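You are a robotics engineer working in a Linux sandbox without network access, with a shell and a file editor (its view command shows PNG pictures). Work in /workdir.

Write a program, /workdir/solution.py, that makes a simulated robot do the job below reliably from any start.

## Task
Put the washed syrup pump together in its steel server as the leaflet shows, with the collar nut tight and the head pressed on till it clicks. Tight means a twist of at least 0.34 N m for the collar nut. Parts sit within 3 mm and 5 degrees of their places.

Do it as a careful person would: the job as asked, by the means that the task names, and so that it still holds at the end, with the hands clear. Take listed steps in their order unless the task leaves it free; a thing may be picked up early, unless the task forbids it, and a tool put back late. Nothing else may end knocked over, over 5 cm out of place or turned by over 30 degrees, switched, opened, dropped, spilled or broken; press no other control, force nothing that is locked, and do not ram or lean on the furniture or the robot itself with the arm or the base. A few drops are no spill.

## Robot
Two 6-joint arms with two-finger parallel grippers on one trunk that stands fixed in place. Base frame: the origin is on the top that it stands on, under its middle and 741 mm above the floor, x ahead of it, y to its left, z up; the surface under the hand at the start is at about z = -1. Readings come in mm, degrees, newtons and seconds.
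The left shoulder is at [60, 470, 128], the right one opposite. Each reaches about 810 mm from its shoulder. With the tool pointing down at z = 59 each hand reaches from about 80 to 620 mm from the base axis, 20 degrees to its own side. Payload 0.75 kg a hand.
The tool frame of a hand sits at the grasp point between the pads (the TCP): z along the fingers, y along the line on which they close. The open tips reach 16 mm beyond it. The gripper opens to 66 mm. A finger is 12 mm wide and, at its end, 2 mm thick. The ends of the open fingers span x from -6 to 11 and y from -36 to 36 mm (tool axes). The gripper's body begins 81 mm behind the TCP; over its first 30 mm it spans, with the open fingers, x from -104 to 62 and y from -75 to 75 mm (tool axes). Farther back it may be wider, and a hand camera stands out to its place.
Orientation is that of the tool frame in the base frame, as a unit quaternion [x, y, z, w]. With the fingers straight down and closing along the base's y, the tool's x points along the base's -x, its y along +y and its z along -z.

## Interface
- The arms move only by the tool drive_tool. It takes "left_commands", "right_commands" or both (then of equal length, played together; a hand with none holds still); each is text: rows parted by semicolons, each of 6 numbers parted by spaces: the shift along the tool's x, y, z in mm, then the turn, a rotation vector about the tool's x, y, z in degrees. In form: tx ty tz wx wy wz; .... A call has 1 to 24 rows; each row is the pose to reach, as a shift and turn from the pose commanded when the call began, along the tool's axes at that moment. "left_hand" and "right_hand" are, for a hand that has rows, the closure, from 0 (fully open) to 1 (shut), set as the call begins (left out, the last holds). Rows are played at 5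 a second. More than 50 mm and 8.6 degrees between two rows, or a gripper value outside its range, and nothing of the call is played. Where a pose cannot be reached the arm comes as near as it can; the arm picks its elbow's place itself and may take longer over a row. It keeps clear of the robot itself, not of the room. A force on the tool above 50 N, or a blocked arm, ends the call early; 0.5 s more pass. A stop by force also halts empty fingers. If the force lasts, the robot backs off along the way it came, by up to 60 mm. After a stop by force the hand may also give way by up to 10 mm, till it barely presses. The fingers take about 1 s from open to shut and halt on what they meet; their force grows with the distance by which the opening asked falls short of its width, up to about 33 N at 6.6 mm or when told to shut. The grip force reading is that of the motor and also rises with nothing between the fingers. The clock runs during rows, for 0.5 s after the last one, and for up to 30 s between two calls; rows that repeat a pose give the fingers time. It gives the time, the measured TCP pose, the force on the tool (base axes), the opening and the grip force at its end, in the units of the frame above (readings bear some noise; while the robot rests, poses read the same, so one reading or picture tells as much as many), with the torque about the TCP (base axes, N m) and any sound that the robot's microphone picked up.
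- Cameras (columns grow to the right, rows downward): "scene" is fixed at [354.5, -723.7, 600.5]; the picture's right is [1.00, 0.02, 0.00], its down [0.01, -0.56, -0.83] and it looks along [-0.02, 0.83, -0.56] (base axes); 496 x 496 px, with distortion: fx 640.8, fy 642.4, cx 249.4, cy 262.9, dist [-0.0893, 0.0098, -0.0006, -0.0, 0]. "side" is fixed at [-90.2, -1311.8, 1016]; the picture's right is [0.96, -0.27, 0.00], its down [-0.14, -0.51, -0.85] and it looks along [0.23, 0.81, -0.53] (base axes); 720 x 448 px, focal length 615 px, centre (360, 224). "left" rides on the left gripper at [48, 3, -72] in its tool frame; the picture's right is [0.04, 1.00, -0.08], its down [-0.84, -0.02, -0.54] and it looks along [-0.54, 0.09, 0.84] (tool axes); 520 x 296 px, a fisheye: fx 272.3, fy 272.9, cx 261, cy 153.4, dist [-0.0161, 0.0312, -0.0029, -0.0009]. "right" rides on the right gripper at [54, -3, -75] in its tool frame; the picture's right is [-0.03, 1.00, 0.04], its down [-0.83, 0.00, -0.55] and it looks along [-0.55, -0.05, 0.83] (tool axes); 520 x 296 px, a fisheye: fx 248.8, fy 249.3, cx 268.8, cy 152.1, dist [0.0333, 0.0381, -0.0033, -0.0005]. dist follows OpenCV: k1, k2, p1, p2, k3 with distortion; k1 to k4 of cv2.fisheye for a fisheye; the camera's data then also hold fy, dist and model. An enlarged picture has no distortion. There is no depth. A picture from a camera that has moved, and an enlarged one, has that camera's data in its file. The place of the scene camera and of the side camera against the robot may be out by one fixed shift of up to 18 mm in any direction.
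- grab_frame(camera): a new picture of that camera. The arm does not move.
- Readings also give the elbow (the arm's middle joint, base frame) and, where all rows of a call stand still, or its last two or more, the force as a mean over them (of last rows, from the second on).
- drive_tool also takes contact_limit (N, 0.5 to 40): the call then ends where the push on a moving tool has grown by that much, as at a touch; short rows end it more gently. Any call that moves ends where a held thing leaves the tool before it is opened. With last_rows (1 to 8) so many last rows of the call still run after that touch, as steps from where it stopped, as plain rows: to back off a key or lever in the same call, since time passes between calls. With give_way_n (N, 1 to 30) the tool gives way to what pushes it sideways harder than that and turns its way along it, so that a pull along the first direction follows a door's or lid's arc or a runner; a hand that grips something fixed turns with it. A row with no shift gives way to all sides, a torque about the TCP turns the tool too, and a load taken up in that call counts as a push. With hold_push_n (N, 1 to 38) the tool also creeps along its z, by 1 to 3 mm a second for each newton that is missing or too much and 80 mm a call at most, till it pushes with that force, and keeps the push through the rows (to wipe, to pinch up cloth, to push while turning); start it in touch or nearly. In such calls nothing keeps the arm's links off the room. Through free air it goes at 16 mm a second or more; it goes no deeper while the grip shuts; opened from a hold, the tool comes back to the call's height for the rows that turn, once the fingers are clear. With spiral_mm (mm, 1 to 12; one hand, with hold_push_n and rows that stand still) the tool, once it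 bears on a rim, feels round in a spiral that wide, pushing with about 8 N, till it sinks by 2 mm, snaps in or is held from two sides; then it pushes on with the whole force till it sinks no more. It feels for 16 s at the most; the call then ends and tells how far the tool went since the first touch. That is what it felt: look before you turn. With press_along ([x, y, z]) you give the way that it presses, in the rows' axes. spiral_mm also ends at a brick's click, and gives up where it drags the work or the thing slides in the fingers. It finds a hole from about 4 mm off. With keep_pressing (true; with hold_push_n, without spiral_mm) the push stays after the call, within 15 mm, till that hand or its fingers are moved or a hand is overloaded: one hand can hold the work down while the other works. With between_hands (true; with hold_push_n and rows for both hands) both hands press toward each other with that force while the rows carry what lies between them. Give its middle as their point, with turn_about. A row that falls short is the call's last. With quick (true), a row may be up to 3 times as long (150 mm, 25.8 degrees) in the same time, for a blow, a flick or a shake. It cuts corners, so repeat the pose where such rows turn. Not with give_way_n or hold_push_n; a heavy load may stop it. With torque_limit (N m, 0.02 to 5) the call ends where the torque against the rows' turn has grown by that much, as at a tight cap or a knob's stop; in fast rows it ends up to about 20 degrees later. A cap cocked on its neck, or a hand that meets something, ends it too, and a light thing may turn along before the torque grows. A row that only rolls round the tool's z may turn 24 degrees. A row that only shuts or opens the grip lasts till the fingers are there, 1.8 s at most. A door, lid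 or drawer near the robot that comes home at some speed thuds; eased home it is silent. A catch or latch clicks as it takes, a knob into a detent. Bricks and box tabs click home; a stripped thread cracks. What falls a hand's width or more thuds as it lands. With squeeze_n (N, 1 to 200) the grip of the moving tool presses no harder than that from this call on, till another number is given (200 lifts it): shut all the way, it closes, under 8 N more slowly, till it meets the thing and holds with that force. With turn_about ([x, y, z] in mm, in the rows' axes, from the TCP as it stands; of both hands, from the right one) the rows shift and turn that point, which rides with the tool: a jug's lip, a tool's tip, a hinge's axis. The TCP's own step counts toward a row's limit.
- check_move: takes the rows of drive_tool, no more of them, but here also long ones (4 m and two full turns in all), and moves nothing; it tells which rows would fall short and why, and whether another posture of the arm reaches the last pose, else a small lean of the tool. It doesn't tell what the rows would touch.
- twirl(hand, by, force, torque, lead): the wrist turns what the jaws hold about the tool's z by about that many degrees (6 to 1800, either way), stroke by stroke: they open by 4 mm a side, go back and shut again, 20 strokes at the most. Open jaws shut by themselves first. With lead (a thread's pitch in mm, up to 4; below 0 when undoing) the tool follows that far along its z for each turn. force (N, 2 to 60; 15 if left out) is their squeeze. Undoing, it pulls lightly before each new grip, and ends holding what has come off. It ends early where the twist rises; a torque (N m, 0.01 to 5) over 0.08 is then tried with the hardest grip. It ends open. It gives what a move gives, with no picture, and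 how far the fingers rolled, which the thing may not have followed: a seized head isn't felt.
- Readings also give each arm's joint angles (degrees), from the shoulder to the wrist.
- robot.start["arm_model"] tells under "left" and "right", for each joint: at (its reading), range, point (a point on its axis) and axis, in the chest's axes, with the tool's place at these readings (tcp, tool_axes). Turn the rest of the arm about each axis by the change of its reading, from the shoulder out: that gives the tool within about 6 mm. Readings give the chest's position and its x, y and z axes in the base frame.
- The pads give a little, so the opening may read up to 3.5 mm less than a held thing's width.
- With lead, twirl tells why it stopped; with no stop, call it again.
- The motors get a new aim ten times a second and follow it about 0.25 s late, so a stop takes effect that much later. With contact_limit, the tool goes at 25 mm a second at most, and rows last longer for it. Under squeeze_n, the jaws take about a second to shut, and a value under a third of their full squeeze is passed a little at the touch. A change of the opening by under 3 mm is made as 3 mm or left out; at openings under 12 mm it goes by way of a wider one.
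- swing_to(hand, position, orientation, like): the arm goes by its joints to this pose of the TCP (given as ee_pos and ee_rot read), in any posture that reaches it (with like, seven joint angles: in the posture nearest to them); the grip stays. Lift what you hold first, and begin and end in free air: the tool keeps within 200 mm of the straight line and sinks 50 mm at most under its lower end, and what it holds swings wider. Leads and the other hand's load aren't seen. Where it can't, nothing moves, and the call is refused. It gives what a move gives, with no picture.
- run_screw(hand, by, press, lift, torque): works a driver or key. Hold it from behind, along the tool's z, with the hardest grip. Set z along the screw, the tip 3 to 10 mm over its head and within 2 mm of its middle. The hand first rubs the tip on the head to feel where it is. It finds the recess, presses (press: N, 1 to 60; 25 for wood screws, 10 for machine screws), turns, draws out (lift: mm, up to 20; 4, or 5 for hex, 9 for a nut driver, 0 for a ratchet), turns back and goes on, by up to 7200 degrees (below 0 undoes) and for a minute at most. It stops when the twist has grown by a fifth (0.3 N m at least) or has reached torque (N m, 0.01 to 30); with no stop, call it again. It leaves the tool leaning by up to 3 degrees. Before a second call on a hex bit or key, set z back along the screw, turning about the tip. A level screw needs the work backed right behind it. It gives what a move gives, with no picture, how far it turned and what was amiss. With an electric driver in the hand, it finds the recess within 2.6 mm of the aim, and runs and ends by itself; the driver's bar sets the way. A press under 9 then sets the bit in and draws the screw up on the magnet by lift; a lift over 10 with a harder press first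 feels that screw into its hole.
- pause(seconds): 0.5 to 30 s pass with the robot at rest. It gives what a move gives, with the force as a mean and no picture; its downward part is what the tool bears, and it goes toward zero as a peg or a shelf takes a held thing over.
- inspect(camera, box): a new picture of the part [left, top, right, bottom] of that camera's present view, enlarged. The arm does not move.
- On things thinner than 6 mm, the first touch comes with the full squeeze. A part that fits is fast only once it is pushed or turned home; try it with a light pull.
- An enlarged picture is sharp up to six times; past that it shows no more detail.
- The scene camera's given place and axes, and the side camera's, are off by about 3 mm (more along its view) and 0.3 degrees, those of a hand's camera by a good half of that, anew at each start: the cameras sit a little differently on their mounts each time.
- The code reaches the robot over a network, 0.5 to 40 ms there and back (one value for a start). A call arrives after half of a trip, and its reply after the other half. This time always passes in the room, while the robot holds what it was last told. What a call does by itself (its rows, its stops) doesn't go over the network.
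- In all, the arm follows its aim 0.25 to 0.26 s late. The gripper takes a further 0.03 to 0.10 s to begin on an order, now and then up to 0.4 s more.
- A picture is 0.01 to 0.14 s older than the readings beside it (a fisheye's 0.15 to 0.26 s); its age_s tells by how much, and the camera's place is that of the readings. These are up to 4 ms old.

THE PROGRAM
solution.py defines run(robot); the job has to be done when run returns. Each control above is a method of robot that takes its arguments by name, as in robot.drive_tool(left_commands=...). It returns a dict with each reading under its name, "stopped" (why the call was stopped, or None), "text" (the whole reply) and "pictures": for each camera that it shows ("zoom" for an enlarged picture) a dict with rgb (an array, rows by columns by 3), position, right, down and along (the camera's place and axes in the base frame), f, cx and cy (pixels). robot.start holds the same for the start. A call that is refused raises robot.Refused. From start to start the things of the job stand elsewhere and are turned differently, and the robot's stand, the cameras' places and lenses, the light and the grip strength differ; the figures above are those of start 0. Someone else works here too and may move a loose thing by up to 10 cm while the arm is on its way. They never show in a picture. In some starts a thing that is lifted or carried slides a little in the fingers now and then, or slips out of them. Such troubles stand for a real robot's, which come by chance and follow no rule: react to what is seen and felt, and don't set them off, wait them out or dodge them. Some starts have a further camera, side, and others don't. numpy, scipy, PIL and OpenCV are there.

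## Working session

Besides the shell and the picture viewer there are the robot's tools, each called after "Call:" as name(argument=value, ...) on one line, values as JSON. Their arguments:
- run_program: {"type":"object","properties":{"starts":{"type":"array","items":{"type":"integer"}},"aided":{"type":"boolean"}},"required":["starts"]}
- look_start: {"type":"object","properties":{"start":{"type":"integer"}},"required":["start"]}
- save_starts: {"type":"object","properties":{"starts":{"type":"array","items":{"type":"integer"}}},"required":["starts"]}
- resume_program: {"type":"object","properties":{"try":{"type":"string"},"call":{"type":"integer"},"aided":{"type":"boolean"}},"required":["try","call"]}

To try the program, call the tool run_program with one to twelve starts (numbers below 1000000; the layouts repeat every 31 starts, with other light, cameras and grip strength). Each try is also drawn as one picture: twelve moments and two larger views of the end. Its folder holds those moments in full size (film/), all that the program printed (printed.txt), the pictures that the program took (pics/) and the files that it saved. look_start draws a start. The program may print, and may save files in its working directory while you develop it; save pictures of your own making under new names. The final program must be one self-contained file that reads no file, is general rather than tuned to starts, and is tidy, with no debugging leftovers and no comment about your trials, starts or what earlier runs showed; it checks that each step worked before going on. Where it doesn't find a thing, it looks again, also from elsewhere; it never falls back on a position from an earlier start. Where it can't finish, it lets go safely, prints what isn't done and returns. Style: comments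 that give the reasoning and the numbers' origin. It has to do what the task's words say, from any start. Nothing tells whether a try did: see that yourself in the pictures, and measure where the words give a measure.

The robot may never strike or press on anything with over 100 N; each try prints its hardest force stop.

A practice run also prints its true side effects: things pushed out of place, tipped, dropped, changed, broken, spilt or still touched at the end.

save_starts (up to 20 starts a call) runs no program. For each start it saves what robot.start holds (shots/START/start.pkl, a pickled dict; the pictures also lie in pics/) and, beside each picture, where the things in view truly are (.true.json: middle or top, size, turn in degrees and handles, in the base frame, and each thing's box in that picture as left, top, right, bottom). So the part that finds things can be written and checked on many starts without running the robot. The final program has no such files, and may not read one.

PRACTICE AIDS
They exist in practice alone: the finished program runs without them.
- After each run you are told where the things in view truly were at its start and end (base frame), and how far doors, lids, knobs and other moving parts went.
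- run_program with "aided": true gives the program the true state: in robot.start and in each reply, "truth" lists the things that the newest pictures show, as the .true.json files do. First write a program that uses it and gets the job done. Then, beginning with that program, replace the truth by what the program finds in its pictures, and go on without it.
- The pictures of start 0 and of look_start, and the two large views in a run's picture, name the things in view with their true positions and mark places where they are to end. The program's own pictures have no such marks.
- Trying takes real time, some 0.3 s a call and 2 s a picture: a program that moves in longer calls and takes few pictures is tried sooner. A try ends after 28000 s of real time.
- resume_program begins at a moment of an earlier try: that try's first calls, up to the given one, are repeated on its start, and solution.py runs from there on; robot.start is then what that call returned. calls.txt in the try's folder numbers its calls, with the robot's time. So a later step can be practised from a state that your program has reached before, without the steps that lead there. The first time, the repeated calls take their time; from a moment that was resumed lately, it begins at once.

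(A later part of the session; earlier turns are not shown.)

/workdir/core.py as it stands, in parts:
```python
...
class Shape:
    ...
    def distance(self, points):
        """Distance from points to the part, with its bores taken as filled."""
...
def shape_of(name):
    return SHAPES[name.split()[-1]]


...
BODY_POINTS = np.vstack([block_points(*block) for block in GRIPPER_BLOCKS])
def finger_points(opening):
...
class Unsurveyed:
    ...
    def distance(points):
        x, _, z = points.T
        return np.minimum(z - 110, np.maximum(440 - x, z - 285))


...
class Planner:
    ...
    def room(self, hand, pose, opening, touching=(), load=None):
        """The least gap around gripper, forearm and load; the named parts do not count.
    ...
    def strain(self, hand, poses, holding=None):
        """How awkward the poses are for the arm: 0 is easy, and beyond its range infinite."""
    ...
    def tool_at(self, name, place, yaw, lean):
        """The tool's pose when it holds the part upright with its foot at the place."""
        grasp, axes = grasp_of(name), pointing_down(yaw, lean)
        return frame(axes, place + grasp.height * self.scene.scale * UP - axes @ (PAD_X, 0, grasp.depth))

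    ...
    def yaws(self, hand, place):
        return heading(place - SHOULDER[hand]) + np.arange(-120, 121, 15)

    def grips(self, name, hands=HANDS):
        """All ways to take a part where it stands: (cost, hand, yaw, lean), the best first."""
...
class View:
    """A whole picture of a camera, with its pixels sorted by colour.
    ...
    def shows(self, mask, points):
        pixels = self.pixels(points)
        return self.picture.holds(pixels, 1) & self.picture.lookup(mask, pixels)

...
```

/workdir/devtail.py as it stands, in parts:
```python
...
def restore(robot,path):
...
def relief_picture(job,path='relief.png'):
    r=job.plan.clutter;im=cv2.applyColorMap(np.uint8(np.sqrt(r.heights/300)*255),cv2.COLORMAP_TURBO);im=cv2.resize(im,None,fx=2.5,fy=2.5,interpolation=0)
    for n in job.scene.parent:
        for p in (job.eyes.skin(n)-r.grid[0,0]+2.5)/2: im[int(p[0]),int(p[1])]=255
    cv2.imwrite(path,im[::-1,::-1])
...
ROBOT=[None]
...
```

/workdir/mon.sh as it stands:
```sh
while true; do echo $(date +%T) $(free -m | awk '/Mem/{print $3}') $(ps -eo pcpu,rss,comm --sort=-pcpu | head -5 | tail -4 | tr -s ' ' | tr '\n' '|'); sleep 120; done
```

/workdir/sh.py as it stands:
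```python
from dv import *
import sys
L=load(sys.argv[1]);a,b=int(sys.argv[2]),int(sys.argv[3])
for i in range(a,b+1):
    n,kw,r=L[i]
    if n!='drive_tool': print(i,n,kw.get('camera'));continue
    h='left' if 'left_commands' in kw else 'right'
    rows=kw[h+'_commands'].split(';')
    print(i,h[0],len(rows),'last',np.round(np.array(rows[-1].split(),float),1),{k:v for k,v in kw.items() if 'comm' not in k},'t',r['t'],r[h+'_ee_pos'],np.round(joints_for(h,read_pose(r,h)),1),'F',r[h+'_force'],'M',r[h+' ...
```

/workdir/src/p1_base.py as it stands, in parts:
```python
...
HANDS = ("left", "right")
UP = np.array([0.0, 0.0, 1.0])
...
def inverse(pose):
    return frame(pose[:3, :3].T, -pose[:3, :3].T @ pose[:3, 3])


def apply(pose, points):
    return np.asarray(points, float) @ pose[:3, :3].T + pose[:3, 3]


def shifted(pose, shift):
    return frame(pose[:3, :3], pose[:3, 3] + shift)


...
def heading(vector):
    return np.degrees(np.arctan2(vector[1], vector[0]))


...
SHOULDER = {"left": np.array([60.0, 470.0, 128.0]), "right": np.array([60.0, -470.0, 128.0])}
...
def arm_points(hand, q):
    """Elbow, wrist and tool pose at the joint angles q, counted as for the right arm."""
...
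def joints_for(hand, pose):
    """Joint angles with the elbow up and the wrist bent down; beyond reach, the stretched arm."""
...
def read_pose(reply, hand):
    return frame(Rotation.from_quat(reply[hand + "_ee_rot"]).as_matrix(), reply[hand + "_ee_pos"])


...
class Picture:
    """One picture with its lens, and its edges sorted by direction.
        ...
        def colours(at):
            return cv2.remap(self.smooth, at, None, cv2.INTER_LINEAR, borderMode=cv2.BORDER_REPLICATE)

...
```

Call:
run_program(starts=[38,44,32,50,34,47], aided=true)

```text
start 38: the program ran to its end; ended at 356 s after 278 calls; force stops 0; side effects: none; picture: runs/031_start38/film.png
truly, at the start (base frame, mm): syrup server middle [455.0, -27.0, 40.0], turned 98.0 degrees; server lid middle [509.0, 223.0, 6.0], turned 3.0 degrees; pump cylinder middle [242.0, 12.0, 41.0], turned 86.0 degrees; valve ball middle [150.0, -122.0, -3.0], turned -43.0 degrees; pump spring middle [361.0, 166.0, 13.0], turned 149.0 degrees; pump plunger middle [319.0, -352.0, 42.0], turned 157.0 degrees; portion ring middle [469.0, -343.0, -2.0], turned 4.0 degrees; valve ball middle [430.0, -160.0, -3.0], turned -134.0 degrees; collar nut middle [307.0, -79.0, 2.0], turned -79.0 degrees; pump head middle [342.0, -182.0, 6.0], turned 161.0 degrees; letter tile middle [309.0, 217.0, -2.0], turned -87.0 degrees; ball rest middle [221.0, -77.0, -5.0], turned -112.0 degrees; letter tile middle [170.0, 265.0, -2.0], turned -130.0 degrees; letter tile middle [377.0, 336.0, -2.0], turned 4.0 degrees; letter tile middle [265.0, 339.0, -2.0], turned -108.0 degrees; letter tile middle [484.0, 327.0, -2.0], turned -76.0 degrees
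truly, at the end (base frame, mm): syrup server middle [455.0, -27.0, 40.0], turned 98.0 degrees; server lid middle [456.0, -28.0, 96.0], turned 8.0 degrees; pump cylinder middle [205.0, 42.0, 41.0], turned 90.0 degrees; valve ball middle [150.0, -122.0, -3.0], turned -43.0 degrees; pump spring middle [361.0, 166.0, 13.0], turned 149.0 degrees; pump plunger middle [319.0, -352.0, 42.0], turned 157.0 degrees; portion ring middle [469.0, -343.0, -2.0], turned 4.0 degrees; valve ball middle [430.0, -160.0, -3.0], turned -134.0 degrees; collar nut middle [307.0, -79.0, 2.0], turned -79.0 degrees; pump head middle [342.0, -182.0, 6.0], turned 161.0 degrees; letter board middle [344.0, 641.0, 0.0], turned -97.0 degrees; scrap tray middle [263.0, -469.0, 2.0], turned -116.0 degrees; leaflet middle [519.0, -603.0, 133.0], turned -91.0 degrees; letter tile middle [272.0, 411.0, -2.0], turned -120.0 degrees; letter tile middle [352.0, 406.0, -2.0], turned -71.0 degrees; letter tile middle [265.0, 339.0, -2.0], turned -108.0 degrees
#70 lid TROUBLE the lid is not where it was
#189 cylinder TROUBLE the server is not where it was
#199 cylinder TROUBLE the server is not where it was
#209 cylinder TROUBLE the server is not where it was
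#219 cylinder TROUBLE the server is not where it was
#229 cylinder TROUBLE the server is not where it was
#239 cylinder TROUBLE the server is not where it was
#249 cylinder TROUBLE the server is not where it was
Not done: cylinder, inlet ball, spring, plunger, nut, ring, outlet ball, head (the server is not where it was).

start 44: the program ran to its end; ended at 284 s after 237 calls; force stops 0; side effects: none; picture: runs/031_start44/film.png
truly, at the start (base frame, mm): syrup server middle [441.0, -12.0, 41.0], turned 146.0 degrees; server lid middle [385.0, 259.0, 7.0], turned -75.0 degrees; pump cylinder middle [446.0, 159.0, 42.0], turned -161.0 degrees; valve ball middle [323.0, -10.0, -1.0], turned -49.0 degrees; pump spring middle [502.0, 256.0, 14.0], turned 173.0 degrees; pump plunger middle [306.0, -42.0, 43.0], turned -41.0 degrees; portion ring middle [447.0, -202.0, -1.0], turned -106.0 degrees; valve ball middle [190.0, 39.0, -1.0], turned -28.0 degrees; collar nut middle [389.0, -188.0, 4.0], turned 149.0 degrees; pump head middle [304.0, -191.0, 7.0], turned -7.0 degrees; ball rest middle [269.0, 30.0, -3.0], turned -86.0 degrees; scrap tray middle [223.0, -352.0, 4.0], turned -64.0 degrees; letter tile middle [222.0, 365.0, 0.0], turned -105.0 degrees; letter tile middle [318.0, 394.0, 0.0], turned -76.0 degrees; leaflet middle [687.0, 132.0, 130.0], turned -82.0 degrees; letter tile middle [378.0, 451.0, 0.0], turned 8.0 degrees
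truly, at the end (base frame, mm): syrup server middle [441.0, -12.0, 41.0], turned 146.0 degrees; server lid middle [441.0, -11.0, 96.0], turned -124.0 degrees; pump cylinder middle [202.0, -28.0, 42.0], turned 164.0 degrees; valve ball middle [323.0, -10.0, -1.0], turned -49.0 degrees; pump spring middle [502.0, 256.0, 14.0], turned 173.0 degrees; pump plunger middle [306.0, -42.0, 43.0], turned -41.0 degrees; portion ring middle [447.0, -202.0, -1.0], turned -106.0 degrees; valve ball middle [190.0, 39.0, -1.0], turned -28.0 degrees; collar nut middle [389.0, -188.0, 4.0], turned 149.0 degrees; pump head middle [304.0, -191.0, 7.0], turned -7.0 degrees; letter tile middle [250.0, 539.0, 0.0], turned -118.0 degrees; letter tile middle [367.0, 556.0, 0.0], turned -56.0 degrees; letter tile middle [307.0, 486.0, 0.0], turned -106.0 degrees; letter tile middle [189.0, 498.0, 0.0], turned 24.0 degrees; letter tile middle [378.0, 451.0, 0.0], turned 8.0 degrees; letter tile middle [318.0, 394.0, 0.0], turned -76.0 degrees
#148 cylinder TROUBLE the server is not where it was
#158 cylinder TROUBLE the server is not where it was
#168 cylinder TROUBLE the server is not where it was
#178 cylinder TROUBLE the server is not where it was
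#188 cylinder TROUBLE the server is not where it was
#198 cylinder TROUBLE the server is not where it was
#208 cylinder TROUBLE the server is not where it was
Not done: cylinder, inlet ball, spring, plunger, nut, ring, outlet ball, head (the server is not where it was).

start 32: the program ran to its end; ended at 446 s after 351 calls; force stops 0; side effects: none; picture: runs/031_start32/film.png
truly, at the start (base frame, mm): syrup server middle [380.0, 28.0, 40.0], turned -94.0 degrees; server lid middle [262.0, 212.0, 7.0], turned 71.0 degrees; pump cylinder middle [151.0, 67.0, 41.0], turned 124.0 degrees; valve ball middle [467.0, 64.0, -2.0], turned 101.0 degrees; pump spring middle [485.0, 14.0, 13.0], turned -146.0 degrees; pump plunger middle [356.0, -70.0, 42.0], turned -155.0 degrees; portion ring middle [394.0, -159.0, -1.0], turned -157.0 degrees; valve ball middle [532.0, -164.0, -2.0], turned -71.0 degrees; collar nut middle [434.0, 180.0, 3.0], turned 147.0 degrees; pump head middle [265.0, -170.0, 6.0], turned 53.0 degrees; ball rest middle [261.0, -4.0, -4.0], turned -88.0 degrees; letter tile middle [247.0, 334.0, -1.0], turned -39.0 degrees; letter tile middle [333.0, 357.0, -1.0], turned -85.0 degrees; scrap tray middle [239.0, -375.0, 4.0], turned -122.0 degrees; letter tile middle [231.0, 399.0, -1.0], turned 18.0 degrees; letter tile middle [373.0, 432.0, -1.0], turned 39.0 degrees
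truly, at the end (base frame, mm): syrup server middle [380.0, 28.0, 40.0], turned -94.0 degrees; server lid middle [380.0, 27.0, 95.0], turned 86.0 degrees; pump cylinder middle [171.0, -9.0, 41.0], turned 124.0 degrees; valve ball middle [467.0, 64.0, -2.0], turned 101.0 degrees; pump spring middle [485.0, 14.0, 13.0], turned -146.0 degrees; pump plunger middle [356.0, -70.0, 42.0], turned -155.0 degrees; portion ring middle [394.0, -159.0, -1.0], turned -157.0 degrees; valve ball middle [532.0, -164.0, -2.0], turned -71.0 degrees; collar nut middle [434.0, 180.0, 3.0], turned 147.0 degrees; pump head middle [265.0, -170.0, 6.0], turned 53.0 degrees; letter tile middle [250.0, 502.0, -1.0], turned -104.0 degrees; letter tile middle [330.0, 505.0, -1.0], turned -84.0 degrees; letter tile middle [407.0, 532.0, -1.0], turned -59.0 degrees; letter tile middle [305.0, 442.0, -1.0], turned -87.0 degrees; letter tile middle [373.0, 432.0, -1.0], turned 39.0 degrees; letter tile middle [231.0, 399.0, -1.0], turned 18.0 degrees
#230 cylinder TROUBLE the server is not where it was
#251 cylinder TROUBLE the server is not where it was
#261 cylinder TROUBLE the server is not where it was
#271 cylinder TROUBLE the server is not where it was
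#281 cylinder TROUBLE the server is not where it was
#291 cylinder TROUBLE the server is not where it was
#312 cylinder TROUBLE the server is not where it was
Not done: cylinder, inlet ball, spring, plunger, nut, ring, outlet ball, head (the server is not where it was).

start 50: the program ran to its end; ended at 275 s after 223 calls; force stops 0; side effects: none; picture: runs/031_start50/film.png
truly, at the start (base frame, mm): syrup server middle [418.0, -45.0, 40.0], turned -74.0 degrees; server lid middle [172.0, 16.0, 7.0], turned -167.0 degrees; pump cylinder middle [550.0, -193.0, 41.0], turned -9.0 degrees; valve ball middle [411.0, -255.0, -1.0], turned 90.0 degrees; pump spring middle [548.0, 155.0, 13.0], turned -12.0 degrees; pump plunger middle [344.0, -243.0, 42.0], turned 56.0 degrees; portion ring middle [557.0, -130.0, -1.0], turned 48.0 degrees; valve ball middle [578.0, -26.0, -1.0], turned -94.0 degrees; collar nut middle [313.0, -169.0, 3.0], turned -180.0 degrees; pump head middle [389.0, -345.0, 7.0], turned -104.0 degrees; ball rest middle [295.0, -51.0, -4.0], turned -101.0 degrees; letter tile middle [382.0, 293.0, -1.0], turned -124.0 degrees; letter tile middle [197.0, 308.0, -1.0], turned -121.0 degrees; letter tile middle [314.0, 359.0, -1.0], turned -76.0 degrees; letter tile middle [473.0, 325.0, -1.0], turned -33.0 degrees; letter tile middle [252.0, 361.0, -1.0], turned 5.0 degrees
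truly, at the end (base frame, mm): syrup server middle [419.0, -44.0, 40.0], turned -73.0 degrees; server lid middle [419.0, -43.0, 94.0], turned -163.0 degrees; pump cylinder middle [419.0, -43.0, 69.0], turned 27.0 degrees; valve ball middle [411.0, -255.0, -1.0], turned 90.0 degrees; pump spring middle [548.0, 155.0, 13.0], turned -12.0 degrees; pump plunger middle [344.0, -243.0, 42.0], turned 56.0 degrees; portion ring middle [557.0, -130.0, -1.0], turned 48.0 degrees; valve ball middle [578.0, -26.0, -1.0], turned -94.0 degrees; collar nut middle [313.0, -169.0, 3.0], turned -180.0 degrees; pump head middle [389.0, -345.0, 7.0], turned -104.0 degrees; letter board middle [357.0, 660.0, 1.0], turned -87.0 degrees; letter tile middle [239.0, 453.0, -1.0], turned -139.0 degrees; scrap tray middle [245.0, -458.0, 3.0], turned -71.0 degrees; letter tile middle [364.0, 448.0, -1.0], turned -74.0 degrees; letter tile middle [455.0, 466.0, -1.0], turned -66.0 degrees; letter tile middle [252.0, 361.0, -1.0], turned 5.0 degrees
#130 cylinder TROUBLE the server is not where it was
#195 inlet ball TROUBLE no hand can bring the inlet ball to the server
#199 inlet ball TROUBLE no hand can bring the inlet ball to the server
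#203 inlet ball TROUBLE no hand can bring the inlet ball to the server
#207 inlet ball TROUBLE no hand can bring the inlet ball to the server
#211 inlet ball TROUBLE no hand can bring the inlet ball to the server
#215 inlet ball TROUBLE no hand can bring the inlet ball to the server
#218 inlet ball TROUBLE no hand can bring the inlet ball to the server
Not done: inlet ball, spring, plunger, nut, ring, outlet ball, head (no hand can bring the inlet ball to the server).

start 34: the program ran to its end; ended at 988 s after 747 calls; force stops 0; side effects: none; picture: runs/031_start34/film.png
truly, at the start (base frame, mm): syrup server middle [407.0, -51.0, 44.0], turned -80.0 degrees; server lid middle [373.0, 96.0, 10.0], turned -76.0 degrees; pump cylinder middle [353.0, -237.0, 45.0], turned -154.0 degrees; valve ball middle [539.0, -107.0, 1.0], turned 84.0 degrees; pump spring middle [445.0, 238.0, 16.0], turned 17.0 degrees; pump plunger middle [235.0, -153.0, 46.0], turned 123.0 degrees; portion ring middle [422.0, -210.0, 1.0], turned -88.0 degrees; valve ball middle [290.0, -244.0, 1.0], turned 97.0 degrees; collar nut middle [175.0, -18.0, 6.0], turned 17.0 degrees; pump head middle [115.0, -205.0, 9.0], turned -51.0 degrees; ball rest middle [290.0, -85.0, -2.0], turned 110.0 degrees; letter tile middle [322.0, 276.0, 2.0], turned -111.0 degrees; letter tile middle [210.0, 273.0, 2.0], turned -109.0 degrees; scrap tray middle [302.0, -449.0, 6.0], turned -112.0 degrees; letter tile middle [424.0, 310.0, 2.0], turned 53.0 degrees; letter tile middle [209.0, 368.0, 2.0], turned -20.0 degrees
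truly, at the end (base frame, mm): syrup server middle [407.0, -51.0, 44.0], turned -80.0 degrees; server lid middle [407.0, -52.0, 101.0], turned -80.0 degrees; pump cylinder middle [407.0, -52.0, 74.0], turned -143.0 degrees; valve ball middle [407.0, -52.0, 174.0], turned 32.0 degrees; pump spring middle [408.0, -52.0, 57.0], turned -24.0 degrees; pump plunger middle [407.0, -52.0, 131.0], turned 113.0 degrees; portion ring middle [407.0, -52.0, 136.0], turned -73.0 degrees; valve ball middle [407.0, -52.0, 35.0], turned 22.0 degrees; collar nut middle [407.0, -52.0, 117.0], turned 91.0 degrees; pump head middle [383.0, -56.0, 184.0], turned -80.0 degrees; scrap tray middle [302.0, -449.0, 6.0], turned -112.0 degrees; letter board middle [383.0, 673.0, 3.0], turned -103.0 degrees; letter tile middle [295.0, 424.0, 2.0], turned -77.0 degrees; letter tile middle [410.0, 421.0, 2.0], turned -66.0 degrees; letter tile middle [209.0, 368.0, 2.0], turned -20.0 degrees; letter tile middle [373.0, 364.0, 2.0], turned -109.0 degrees
DONE calls 744 cpu 68 z 88.2 off [1.15 0.01] tilt 0.3 yaw -0.7

start 47: the program ran to its end; ended at 890 s after 666 calls; force stops 1, the hardest at 51 N; side effects: pump head is still touched; picture: runs/031_start47/film.png
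truly, at the start (base frame, mm): syrup server middle [393.0, 36.0, 45.0], turned 13.0 degrees; server lid middle [320.0, 348.0, 12.0], turned 25.0 degrees; pump cylinder middle [210.0, 317.0, 46.0], turned 134.0 degrees; valve ball middle [348.0, 195.0, 3.0], turned 153.0 degrees; pump spring middle [308.0, 191.0, 18.0], turned 129.0 degrees; pump plunger middle [480.0, 174.0, 47.0], turned 109.0 degrees; portion ring middle [148.0, 94.0, 4.0], turned -136.0 degrees; collar nut middle [304.0, -53.0, 8.0], turned 29.0 degrees; pump head middle [468.0, -123.0, 12.0], turned 80.0 degrees; leaflet middle [575.0, -388.0, 120.0], turned -124.0 degrees; scrap tray middle [271.0, -264.0, 7.0], turned -92.0 degrees; letter tile middle [221.0, 430.0, 4.0], turned -52.0 degrees; ball rest middle [241.0, 109.0, 1.0], turned -87.0 degrees; letter tile middle [289.0, 491.0, 4.0], turned -101.0 degrees; letter tile middle [377.0, 494.0, 4.0], turned 50.0 degrees; letter tile middle [184.0, 520.0, 4.0], turned 51.0 degrees
truly, at the end (base frame, mm): syrup server middle [395.0, 33.0, 45.0], turned 3.0 degrees; server lid middle [206.0, -12.0, 72.0], turned 34.0 degrees; pump cylinder middle [206.0, -14.0, 47.0], turned 152.0 degrees; valve ball middle [206.0, -6.0, 143.0], turned 167.0 degrees; pump spring middle [205.0, -16.0, 31.0], turned 133.0 degrees; pump plunger middle [206.0, -10.0, 102.0], turned 118.0 degrees; portion ring middle [205.0, -10.0, 106.0], turned -79.0 degrees; collar nut middle [206.0, -11.0, 88.0], turned 153.0 degrees; pump head middle [225.0, 8.0, 151.0], turned 125.0 degrees; ball rest middle [241.0, 109.0, 1.0], turned -87.0 degrees; letter tile middle [281.0, 564.0, 4.0], turned -70.0 degrees; letter tile middle [324.0, 626.0, 4.0], turned -91.0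 degrees; letter tile middle [289.0, 491.0, 4.0], turned -101.0 degrees; letter tile middle [219.0, 625.0, 4.0], turned -89.0 degrees; letter tile middle [184.0, 520.0, 4.0], turned 51.0 degrees; scrap tray middle [271.0, -264.0, 7.0], turned -92.0 degrees
Not done: head (row 1 steps farther than a row can; nothing moved).
The hand is not parked (stopped in row 8 (right hand): the force on the tool passed its limit at 51 N (the readings are from after the stop); the commanded pose is now the measured one).
```

```bash
cd /workdir; sed -n '2p;5p;9p;14p;20p' mon.txt; pkill -f mon.sh; for s in 38 44 32 50; do echo == $s; grep -B7 -m1 'TROUBLE cylinder' runs/031_start$s/dev.txt | grep -v 'seat raised\|enter raised\|fetch' | cut -c1-130; done; echo; sed -n '/CK head/,$p' runs/031_start47/dev.txt | grep -v '^  #.* [lrs] ' | cut -c1-150
```

```text
10:27:55 1298 24.2 198844 python3.13|20.2 212052 python3.13|18.8 201640 python3.13|14.6 228744 python3.13|
10:33:55 1381 11.1 235700 python3.13|10.2 234980 python3.13| 7.5 261564 python3.13| 6.4 260424 python3.13|
10:41:55 765 6.1 261604 python3.13| 5.3 270192 python3.13| 0.4 15760 python3.13| 0.2 15276 process_api|
10:51:55 772 4.9 261632 python3.13| 4.3 270208 python3.13| 0.4 15760 python3.13| 0.2 15292 process_api|
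== 38
  #184 r cyl:80/169/0.3
#184 take cylinder open 41.2 lean/twist [ 26.6 -69.3] mid [ 4.94  0.01 10.64] 
  #188 r cyl:87/169/0.1
  #189 r cyl:88/162/0.8 lid:0/0/0.0!
TROUBLE cylinder the server is not where it was
== 44
  #143 l cyl:88/180/0.7
#143 take cylinder open 41.4 lean/twist [25.5 38.6] mid [1.72 0.13 9.72] 
  #147 l cyl:93/183/0.3 rin:98/66/1.2
  #148 l cyl:81/173/0.5 rin:91/122/0.9 lid:0/0/0.0!
TROUBLE cylinder the server is not where it was
== 32
  #225 l cyl:84/199/0.7 hea:91/69/1.2
#225 take cylinder open 41.3 lean/twist [14.4 77.7] mid [3.54 0.19 9.69] 
  #229 l cyl:89/197/0.4 plu:83/122/0.3 rin:82/118/1.4 lid:95/44/1.4
  #230 l cyl:60/177/0.5 hea:82/147/1.0 rin:76/118/0.3 plu:65/103/1.1 lid:0/0/0.0!
TROUBLE cylinder the server is not where it was
== 50
  #125 r cyl:90/208/1.0 rin:94/89/0.3
#125 take cylinder open 40.6 lean/twist [ 14.9 -14.6] mid [3.84 0.01 8.49] 
  #129 r cyl:90/208/0.5 lid:93/73/1.4
  #130 r cyl:77/201/1.2 rin:96/97/2.3 lid:26/39/1.5!
TROUBLE cylinder the server is not where it was

CK head call 600
#600 direct head ['right', 13.0, 26] 
  #609 confirm right server 0 score 0.60 err 257 share 0.00 n 0 sur 0.0 False
#621 take head open 42.8 lean/twist [ 25.2 -23.1] mid [1.67 0.03 8.79] 
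#621 fetch head  
#627 check_mouth head off [ 8.77 -4.77 17.94] tilt 0.7 
#630 check_mouth head off [1.26 0.3  5.79] tilt 0.2 
#633 check_mouth head off [ 0.08 -0.5   2.62] tilt 0.4 
#651 press firm False miss [-0.07  0.06 -0.67 -0.03 -0.39 -0.11] F [-5.1, -7.5, 2.2] 
#652 enter head  
#662 heard snap stopped 
#662 press firm False miss [-0.3   0.41  5.57  0.41 -0.52 -0.12] F [-4.5, -5.1, 17.8] 
#663 direct head ['left', -119.0, 15] 
#663 spot_for right head [[200.0, -24.0, -4.0], 58.0] 
#666 heard None stopped stopped in row 8 (right hand): the force on the tool passed its limit at 51 N (the readings are from after the
#666 set_down raised Trouble('stopped in row 8 (right hand): the force on the tool passed its limit at 51 N (the readings are from after the 
```

```bash
cd /workdir && python3 sh.py 031_start47 632 663 | sed 's/{} t [0-9.]*//' | cut -c1-175 | awk 'NR<8 || NR%2==0'; cat > t30.py <<'EOF'
import sys,os,glob
os.makedirs('/tmp/mock',exist_ok=True);os.chdir('/tmp/mock')
exec(''.join(open(f).read() for f in sorted(glob.glob('/workdir/src/p*.py')))+open('/workdir/devtail.py').read())
class Z: n=0
ROBOT[0]=Z
EOF
python3 - <<'EOF'
exec(open('/workdir/t30.py').read())
job=restore(None,'031_start50/ck_inletball.pkl');sc=job.scene;pl=job.plan
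for n in('inlet ball','outlet ball'):
    p=sc.pose(n)[:3,3];print(n,p,len(pl.grips(n)))
n='inlet ball';p=sc.pose(n)[:3,3]
for h in HANDS:
  for lean in (26,32,38,45):
    out=[]
    for yaw in pl.yaws(h,p)[5:-5]:
        pose=pl.tool_at(n,p,yaw,lean);back=shifted(pose,-45*pose[:3,2]);P=[pose,back,shifted(pose,40*UP)]
        out.append(f"{pl.strain(h,P,n):.1f}/{min(pl.room(h,q,30,(n,)) for q in P):.0f}")
    print(h,lean,*out)
relief_picture(job,'/workdir/m.png')
EOF
```

```text
632 r 4 last [ 1.2 -0.3  1.3  0.1  0.2 -0.1]  [394.2, 31.5, 210.5] [ 60.2  37.4  41.1 -12.   78.4  31.3] F [1.7, 5.1, 0.7] M [0.03, 0.05, 0.02] o 42.8  
633 inspect right
634 r 5 last [ 1.9  2.2  3.3 -0.1 -1.2  0.3]  [394.2, 32.4, 207.6] [ 60.4  36.2  44.  -12.5  75.7  32. ] F [5.6, 10.4, 3.0] M [-0.14, 0.14, -0.03] o 42.8  
635 r 2 last [ 0.9  0.5  3.5  0.  -0.   0. ]  [394.7, 32.5, 207.0] [ 60.3  36.   44.6 -12.6  75.1  32.1] F [5.0, 9.3, 4.4] M [-0.15, 0.13, -0.03] o 42.8  
636 r 2 last [1.3 0.5 3.3 0.1 0.2 0. ]  [394.5, 32.6, 206.6] [ 60.4  35.6  45.4 -12.9  74.4  32.5] F [4.6, 9.5, 4.7] M [-0.11, 0.1, 0.0] o 42.8  
637 r 2 last [ 1.2  0.4  3.3  0.1  0.4 -0. ]  [393.6, 32.2, 207.3] [ 60.5  35.7  45.1 -12.8  74.9  32.4] F [-3.4, -5.3, -4.3] M [0.13, -0.07, 0.01] o 42.8  
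638 r 2 last [ 2.  -0.5  2.9  0.   0.2 -0. ]  [393.9, 33.0, 205.4] [ 60.5  35.5  46.  -12.9  73.9  32.6] F [3.1, 4.8, 3.4] M [-0.06, 0.05, -0.03] o 42.8  
639 r 2 last [ 1.  -0.2  2.3  0.2  0.5 -0. ]  [393.3, 33.1, 205.4] [ 60.5  35.7  45.5 -12.6  74.4  32.5] F [0.3, -0.1, 2.7] M [0.03, -0.07, 0.01] o 42.8  
641 r 2 last [ 1.4 -0.8  3.2  0.2  0.  -0.1]  [392.8, 31.9, 206.5] [ 60.3  35.5  45.5 -12.2  74.8  32.4] F [1.8, 5.1, 4.8] M [-0.15, 0.08, -0.03] o 42.8  
643 r 2 last [ 1.1 -0.3  2.9  0.2  0.3 -0.1]  [393.9, 32.8, 204.3] [ 60.4  35.6  45.9 -12.7  74.   32.5] F [1.2, 5.3, 7.8] M [-0.13, 0.13, -0.01] o 42.8  
645 r 2 last [ 0.9 -0.4  0.9  0.   0.3 -0. ]  [393.4, 31.8, 204.1] [ 60.4  35.8  45.4 -12.7  74.9  32.5] F [-1.0, -0.9, 2.8] M [-0.01, -0.03, -0.02] o 42.8  
647 r 2 last [ 1.  -0.4  0.7  0.1  0.3  0. ]  [393.4, 31.9, 204.0] [ 60.4  35.8  45.3 -12.7  74.9  32.3] F [0.7, 3.7, 6.8] M [-0.13, 0.04, -0.06] o 42.8  
649 r 2 last [ 0.9 -0.2  0.7  0.1  0.1 -0.1]  [393.5, 31.5, 203.6] [ 60.3  36.2  44.6 -12.2  75.6  32. ] F [0.1, 1.1, 4.4] M [0.04, 0.02, 0.0] o 42.8  
651 r 2 last [ 0.1  0.3  1.1  0.1 -0.  -0. ]  [393.6, 31.9, 202.2] [ 60.5  36.4  44.7 -12.9  75.6  32.4] F [-5.1, -7.5, 2.2] M [0.11, 0.02, 0.04] o 42.8  
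653 r 2 last [ 2.3 -0.4  2.8 -0.   0.  -0. ]  [394.1, 32.8, 200.6] [ 60.5  36.3  45.1 -13.   74.9  32.7] F [1.8, 5.4, 14.4] M [-0.11, 0.06, -0.06] o 42.8  
655 r 2 last [ 1.5 -0.1  3.1  0.1  0.2 -0. ]  [393.8, 33.0, 200.1] [ 60.5  35.6  46.7 -12.9  73.4  32.7] F [-0.4, 2.1, 13.6] M [0.12, -0.03, 0.08] o 42.8  
657 r 2 last [ 1.7 -0.4  3.   0.1  0.3 -0. ]  [393.2, 32.6, 199.8] [ 60.5  35.6  46.7 -12.9  73.6  32.8] F [2.2, 5.2, 17.8] M [-0.16, 0.07, -0.03] o 42.8  
659 r 2 last [ 1.9 -0.5  3.   0.2  0.3 -0. ]  [393.2, 32.5, 199.0] [ 60.5  35.5  47.  -13.   73.4  33. ] F [1.8, 5.9, 22.1] M [-0.07, 0.14, -0.04] o 42.8  
661 r 2 last [ 1.7 -0.3  3.1  0.1  0.2 -0.1]  [393.2, 32.1, 196.9] [ 60.5  35.6  47.1 -13.   73.5  33. ] F [0.4, 3.7, 18.9] M [-0.09, 0.1, -0.02] o 42.8  
inlet ball [580.09 -20.87  -7.27] 0
outlet ball [ 413.64 -249.21   -7.27] 33
left 26 inf/-28 inf/-16 inf/-8 inf/-4 inf/-5 inf/-10 inf/-12
left 32 inf/-31 inf/-17 inf/-3 inf/-8 inf/-11 inf/-18 inf/-23
left 38 inf/-32 inf/-16 1.4/-3 1.0/-12 1.3/-18 inf/-28 inf/-33
left 45 inf/-34 1.8/-16 0.8/-6 0.4/-17 0.6/-24 1.6/-35 inf/-45
right 26 inf/-10 inf/-13 inf/-13 inf/-7 inf/-4 inf/-10 inf/-19
right 32 inf/-23 1.2/-23 0.5/-23 0.4/-6 0.5/-11 1.3/-11 inf/-20
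right 38 inf/-31 0.7/-35 0.2/-31 0.1/-12 0.2/-18 0.6/-15 inf/-21
right 45 1.5/-43 0.6/-45 0.4/-31 0.6/-20 0.3/-24 0.5/-15 1.5/-22Traceback (most recent call last):
  File "/workdir/sh.py", line 9, in <module>
    print(i,h[0],len(rows),'last',np.round(np.array(rows[-1].split(),float),1),{k:v for k,v in kw.items() if 'comm' not in k},'t',r['t'],r[h+'_ee_pos'],np.round(joints_for(h,read_pose(r,h)),1),'F',r[h+'_force'],'M',r[h+'_moment'],'o',r[h+'_opening'],(r['stopped'] or '')[:16],r.get('heard') or '')
                                                                                                                                  ~^^^^^
KeyError: 't'
```

View /workdir/m.png

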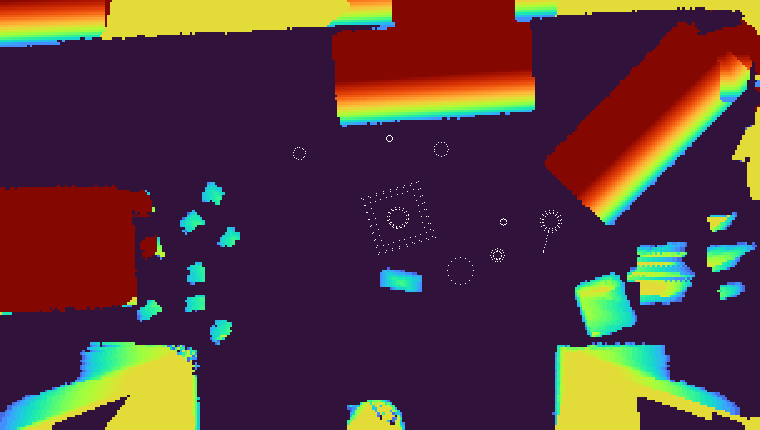

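```bash
cd /workdir && python3 - <<'EOF'
exec(open('/workdir/t30.py').read())
job=restore(None,'031_start50/ck_inletball.pkl');sc=job.scene;pl=job.plan
n='inlet ball';p=sc.pose(n)[:3,3]
def who(h,pose):
    el,wr,_=arm_points(h,joints_for(h,pose));out={}
    for k,P,m in(('fin',apply(pose,finger_points(26)),0),('body',apply(pose,BODY_POINTS),0),('arm',np.linspace(wr,el,8),32)):
        out[k,'clut']=pl.clutter.distance(P).min()-m
        for o in sc.parent:
            if o!=n: out[k,o]=shape_of(o).distance(apply(inverse(sc.pose(o)),P)/sc.scale).min()-m
    return out
for h,leans in(('right',(28,30,32)),('left',(34,36,38))):
  for lean in leans:
    for d in range(-24,13,4):
        yaw=heading(p-SHOULDER[h])+d
        pose=pl.tool_at(n,p,yaw,lean);back=shifted(pose,-45*pose[:3,2]);P=[pose,back,shifted(pose,40*UP)]
        s=pl.strain(h,P[:1],n)
        W=[min(who(h,q).items(),key=lambda a:a[1]) for q in P]
        if s<9 and W[0][1]>-3: print(h,lean,d,f'{s:.1f} {pl.strain(h,P,n):.1f}',*[f'{k[0]}-{k[1]} {v:.0f}' for k,v in W])
EOF
```

```text
right 28 0 0.9 0.9 body-server 0 body-server -1 body-server 4
right 28 4 0.9 0.9 body-server 4 body-server 6 body-server 7
right 28 8 0.9 0.9 body-server 2 fin-server 11 body-server 10
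right 28 12 1.0 1.0 body-server 1 fin-server 12 body-server 16
right 30 0 0.6 0.6 body-server -1 body-server 0 body-server 3
right 30 4 0.6 0.6 body-server 2 fin-server 7 body-server 5
right 30 8 0.6 0.6 body-server -0 fin-server 7 body-server 11
right 30 12 0.7 0.7 body-server -2 fin-server 8 body-server 15
right 32 0 0.4 0.4 body-server 0 body-server 2 body-server 0
right 32 4 0.4 0.4 body-server -1 fin-server 3 body-server 5
right 32 8 0.4 0.4 body-server -3 fin-server 4 body-server 11
left 36 -12 1.7 1.7 body-server 4 body-lid 3 body-server 11
left 36 -8 1.5 1.5 body-server 0 body-lid 1 body-server 9
left 36 -4 1.4 1.4 body-server -3 body-lid 1 body-lid 8
left 38 -16 1.5 1.5 body-clut 4 body-server 4 body-server 12
left 38 -12 1.3 1.3 body-server 3 body-server 0 body-server 9
left 38 -8 1.1 1.1 body-server -1 body-lid -0 body-server 7
```

```bash
cd /workdir && cat >> t30.py <<'EOF'
def load(run):
    f=open(f'/workdir/runs/{run}/log.pkl','rb')
    while True:
        try: yield pickle.load(f)
        except Exception: break
def dec(p): return p if p['rgb'].ndim==3 else dict(p,rgb=cv2.imdecode(p['rgb'],cv2.IMREAD_COLOR))
def survey_views(run):
    job=restore(None,run+'/ck_lid.pkl');n=int([l for l in open(f'/workdir/runs/{run}/dev.txt') if l.startswith('CK lid')][0].split()[-1]);V=[]
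    for i,(name,kw,r) in zip(range(n+1),load(run)):
        if 'left_ee_pos' in r: last=r
        if name=='grab_frame':
            c=kw['camera'];V.append(View(job.scene,Picture(c,dec(r['pictures'][c]),joints_for(c,read_pose(last,c)) if c in HANDS else None),job.eyes.table_tones[c]))
    return job,V
EOF
python3 - <<'EOF'
exec(open('/workdir/t30.py').read())
ims=[]
for run in('031_start50','031_start38','031_start44','031_start32','031_start47','030_start31'):
    job,V=survey_views(run);g=job.plan.clutter.grid
    pale=np.sum([v.shows(v.colours['pale'],g) for v in V],0);seen=np.sum([v.shows(np.ones_like(v.table),g) for v in V],0)
    bare=np.any([v.shows(v.table,g) for v in V],0)
    a=cv2.applyColorMap(np.uint8(255*pale/np.maximum(seen,1)*~bare),cv2.COLORMAP_TURBO)
    b=cv2.applyColorMap(np.uint8(np.sqrt(job.plan.clutter.heights/300)*255),cv2.COLORMAP_TURBO)
    ims.append(cv2.resize(np.hstack([a[::-1,::-1],b[::-1,::-1]]),None,fx=1.25,fy=1.25))
cv2.imwrite('/workdir/m.png',np.vstack([np.hstack(ims[i:i+2]) for i in(0,2,4)]))
EOF
```

```text
(no output)
```

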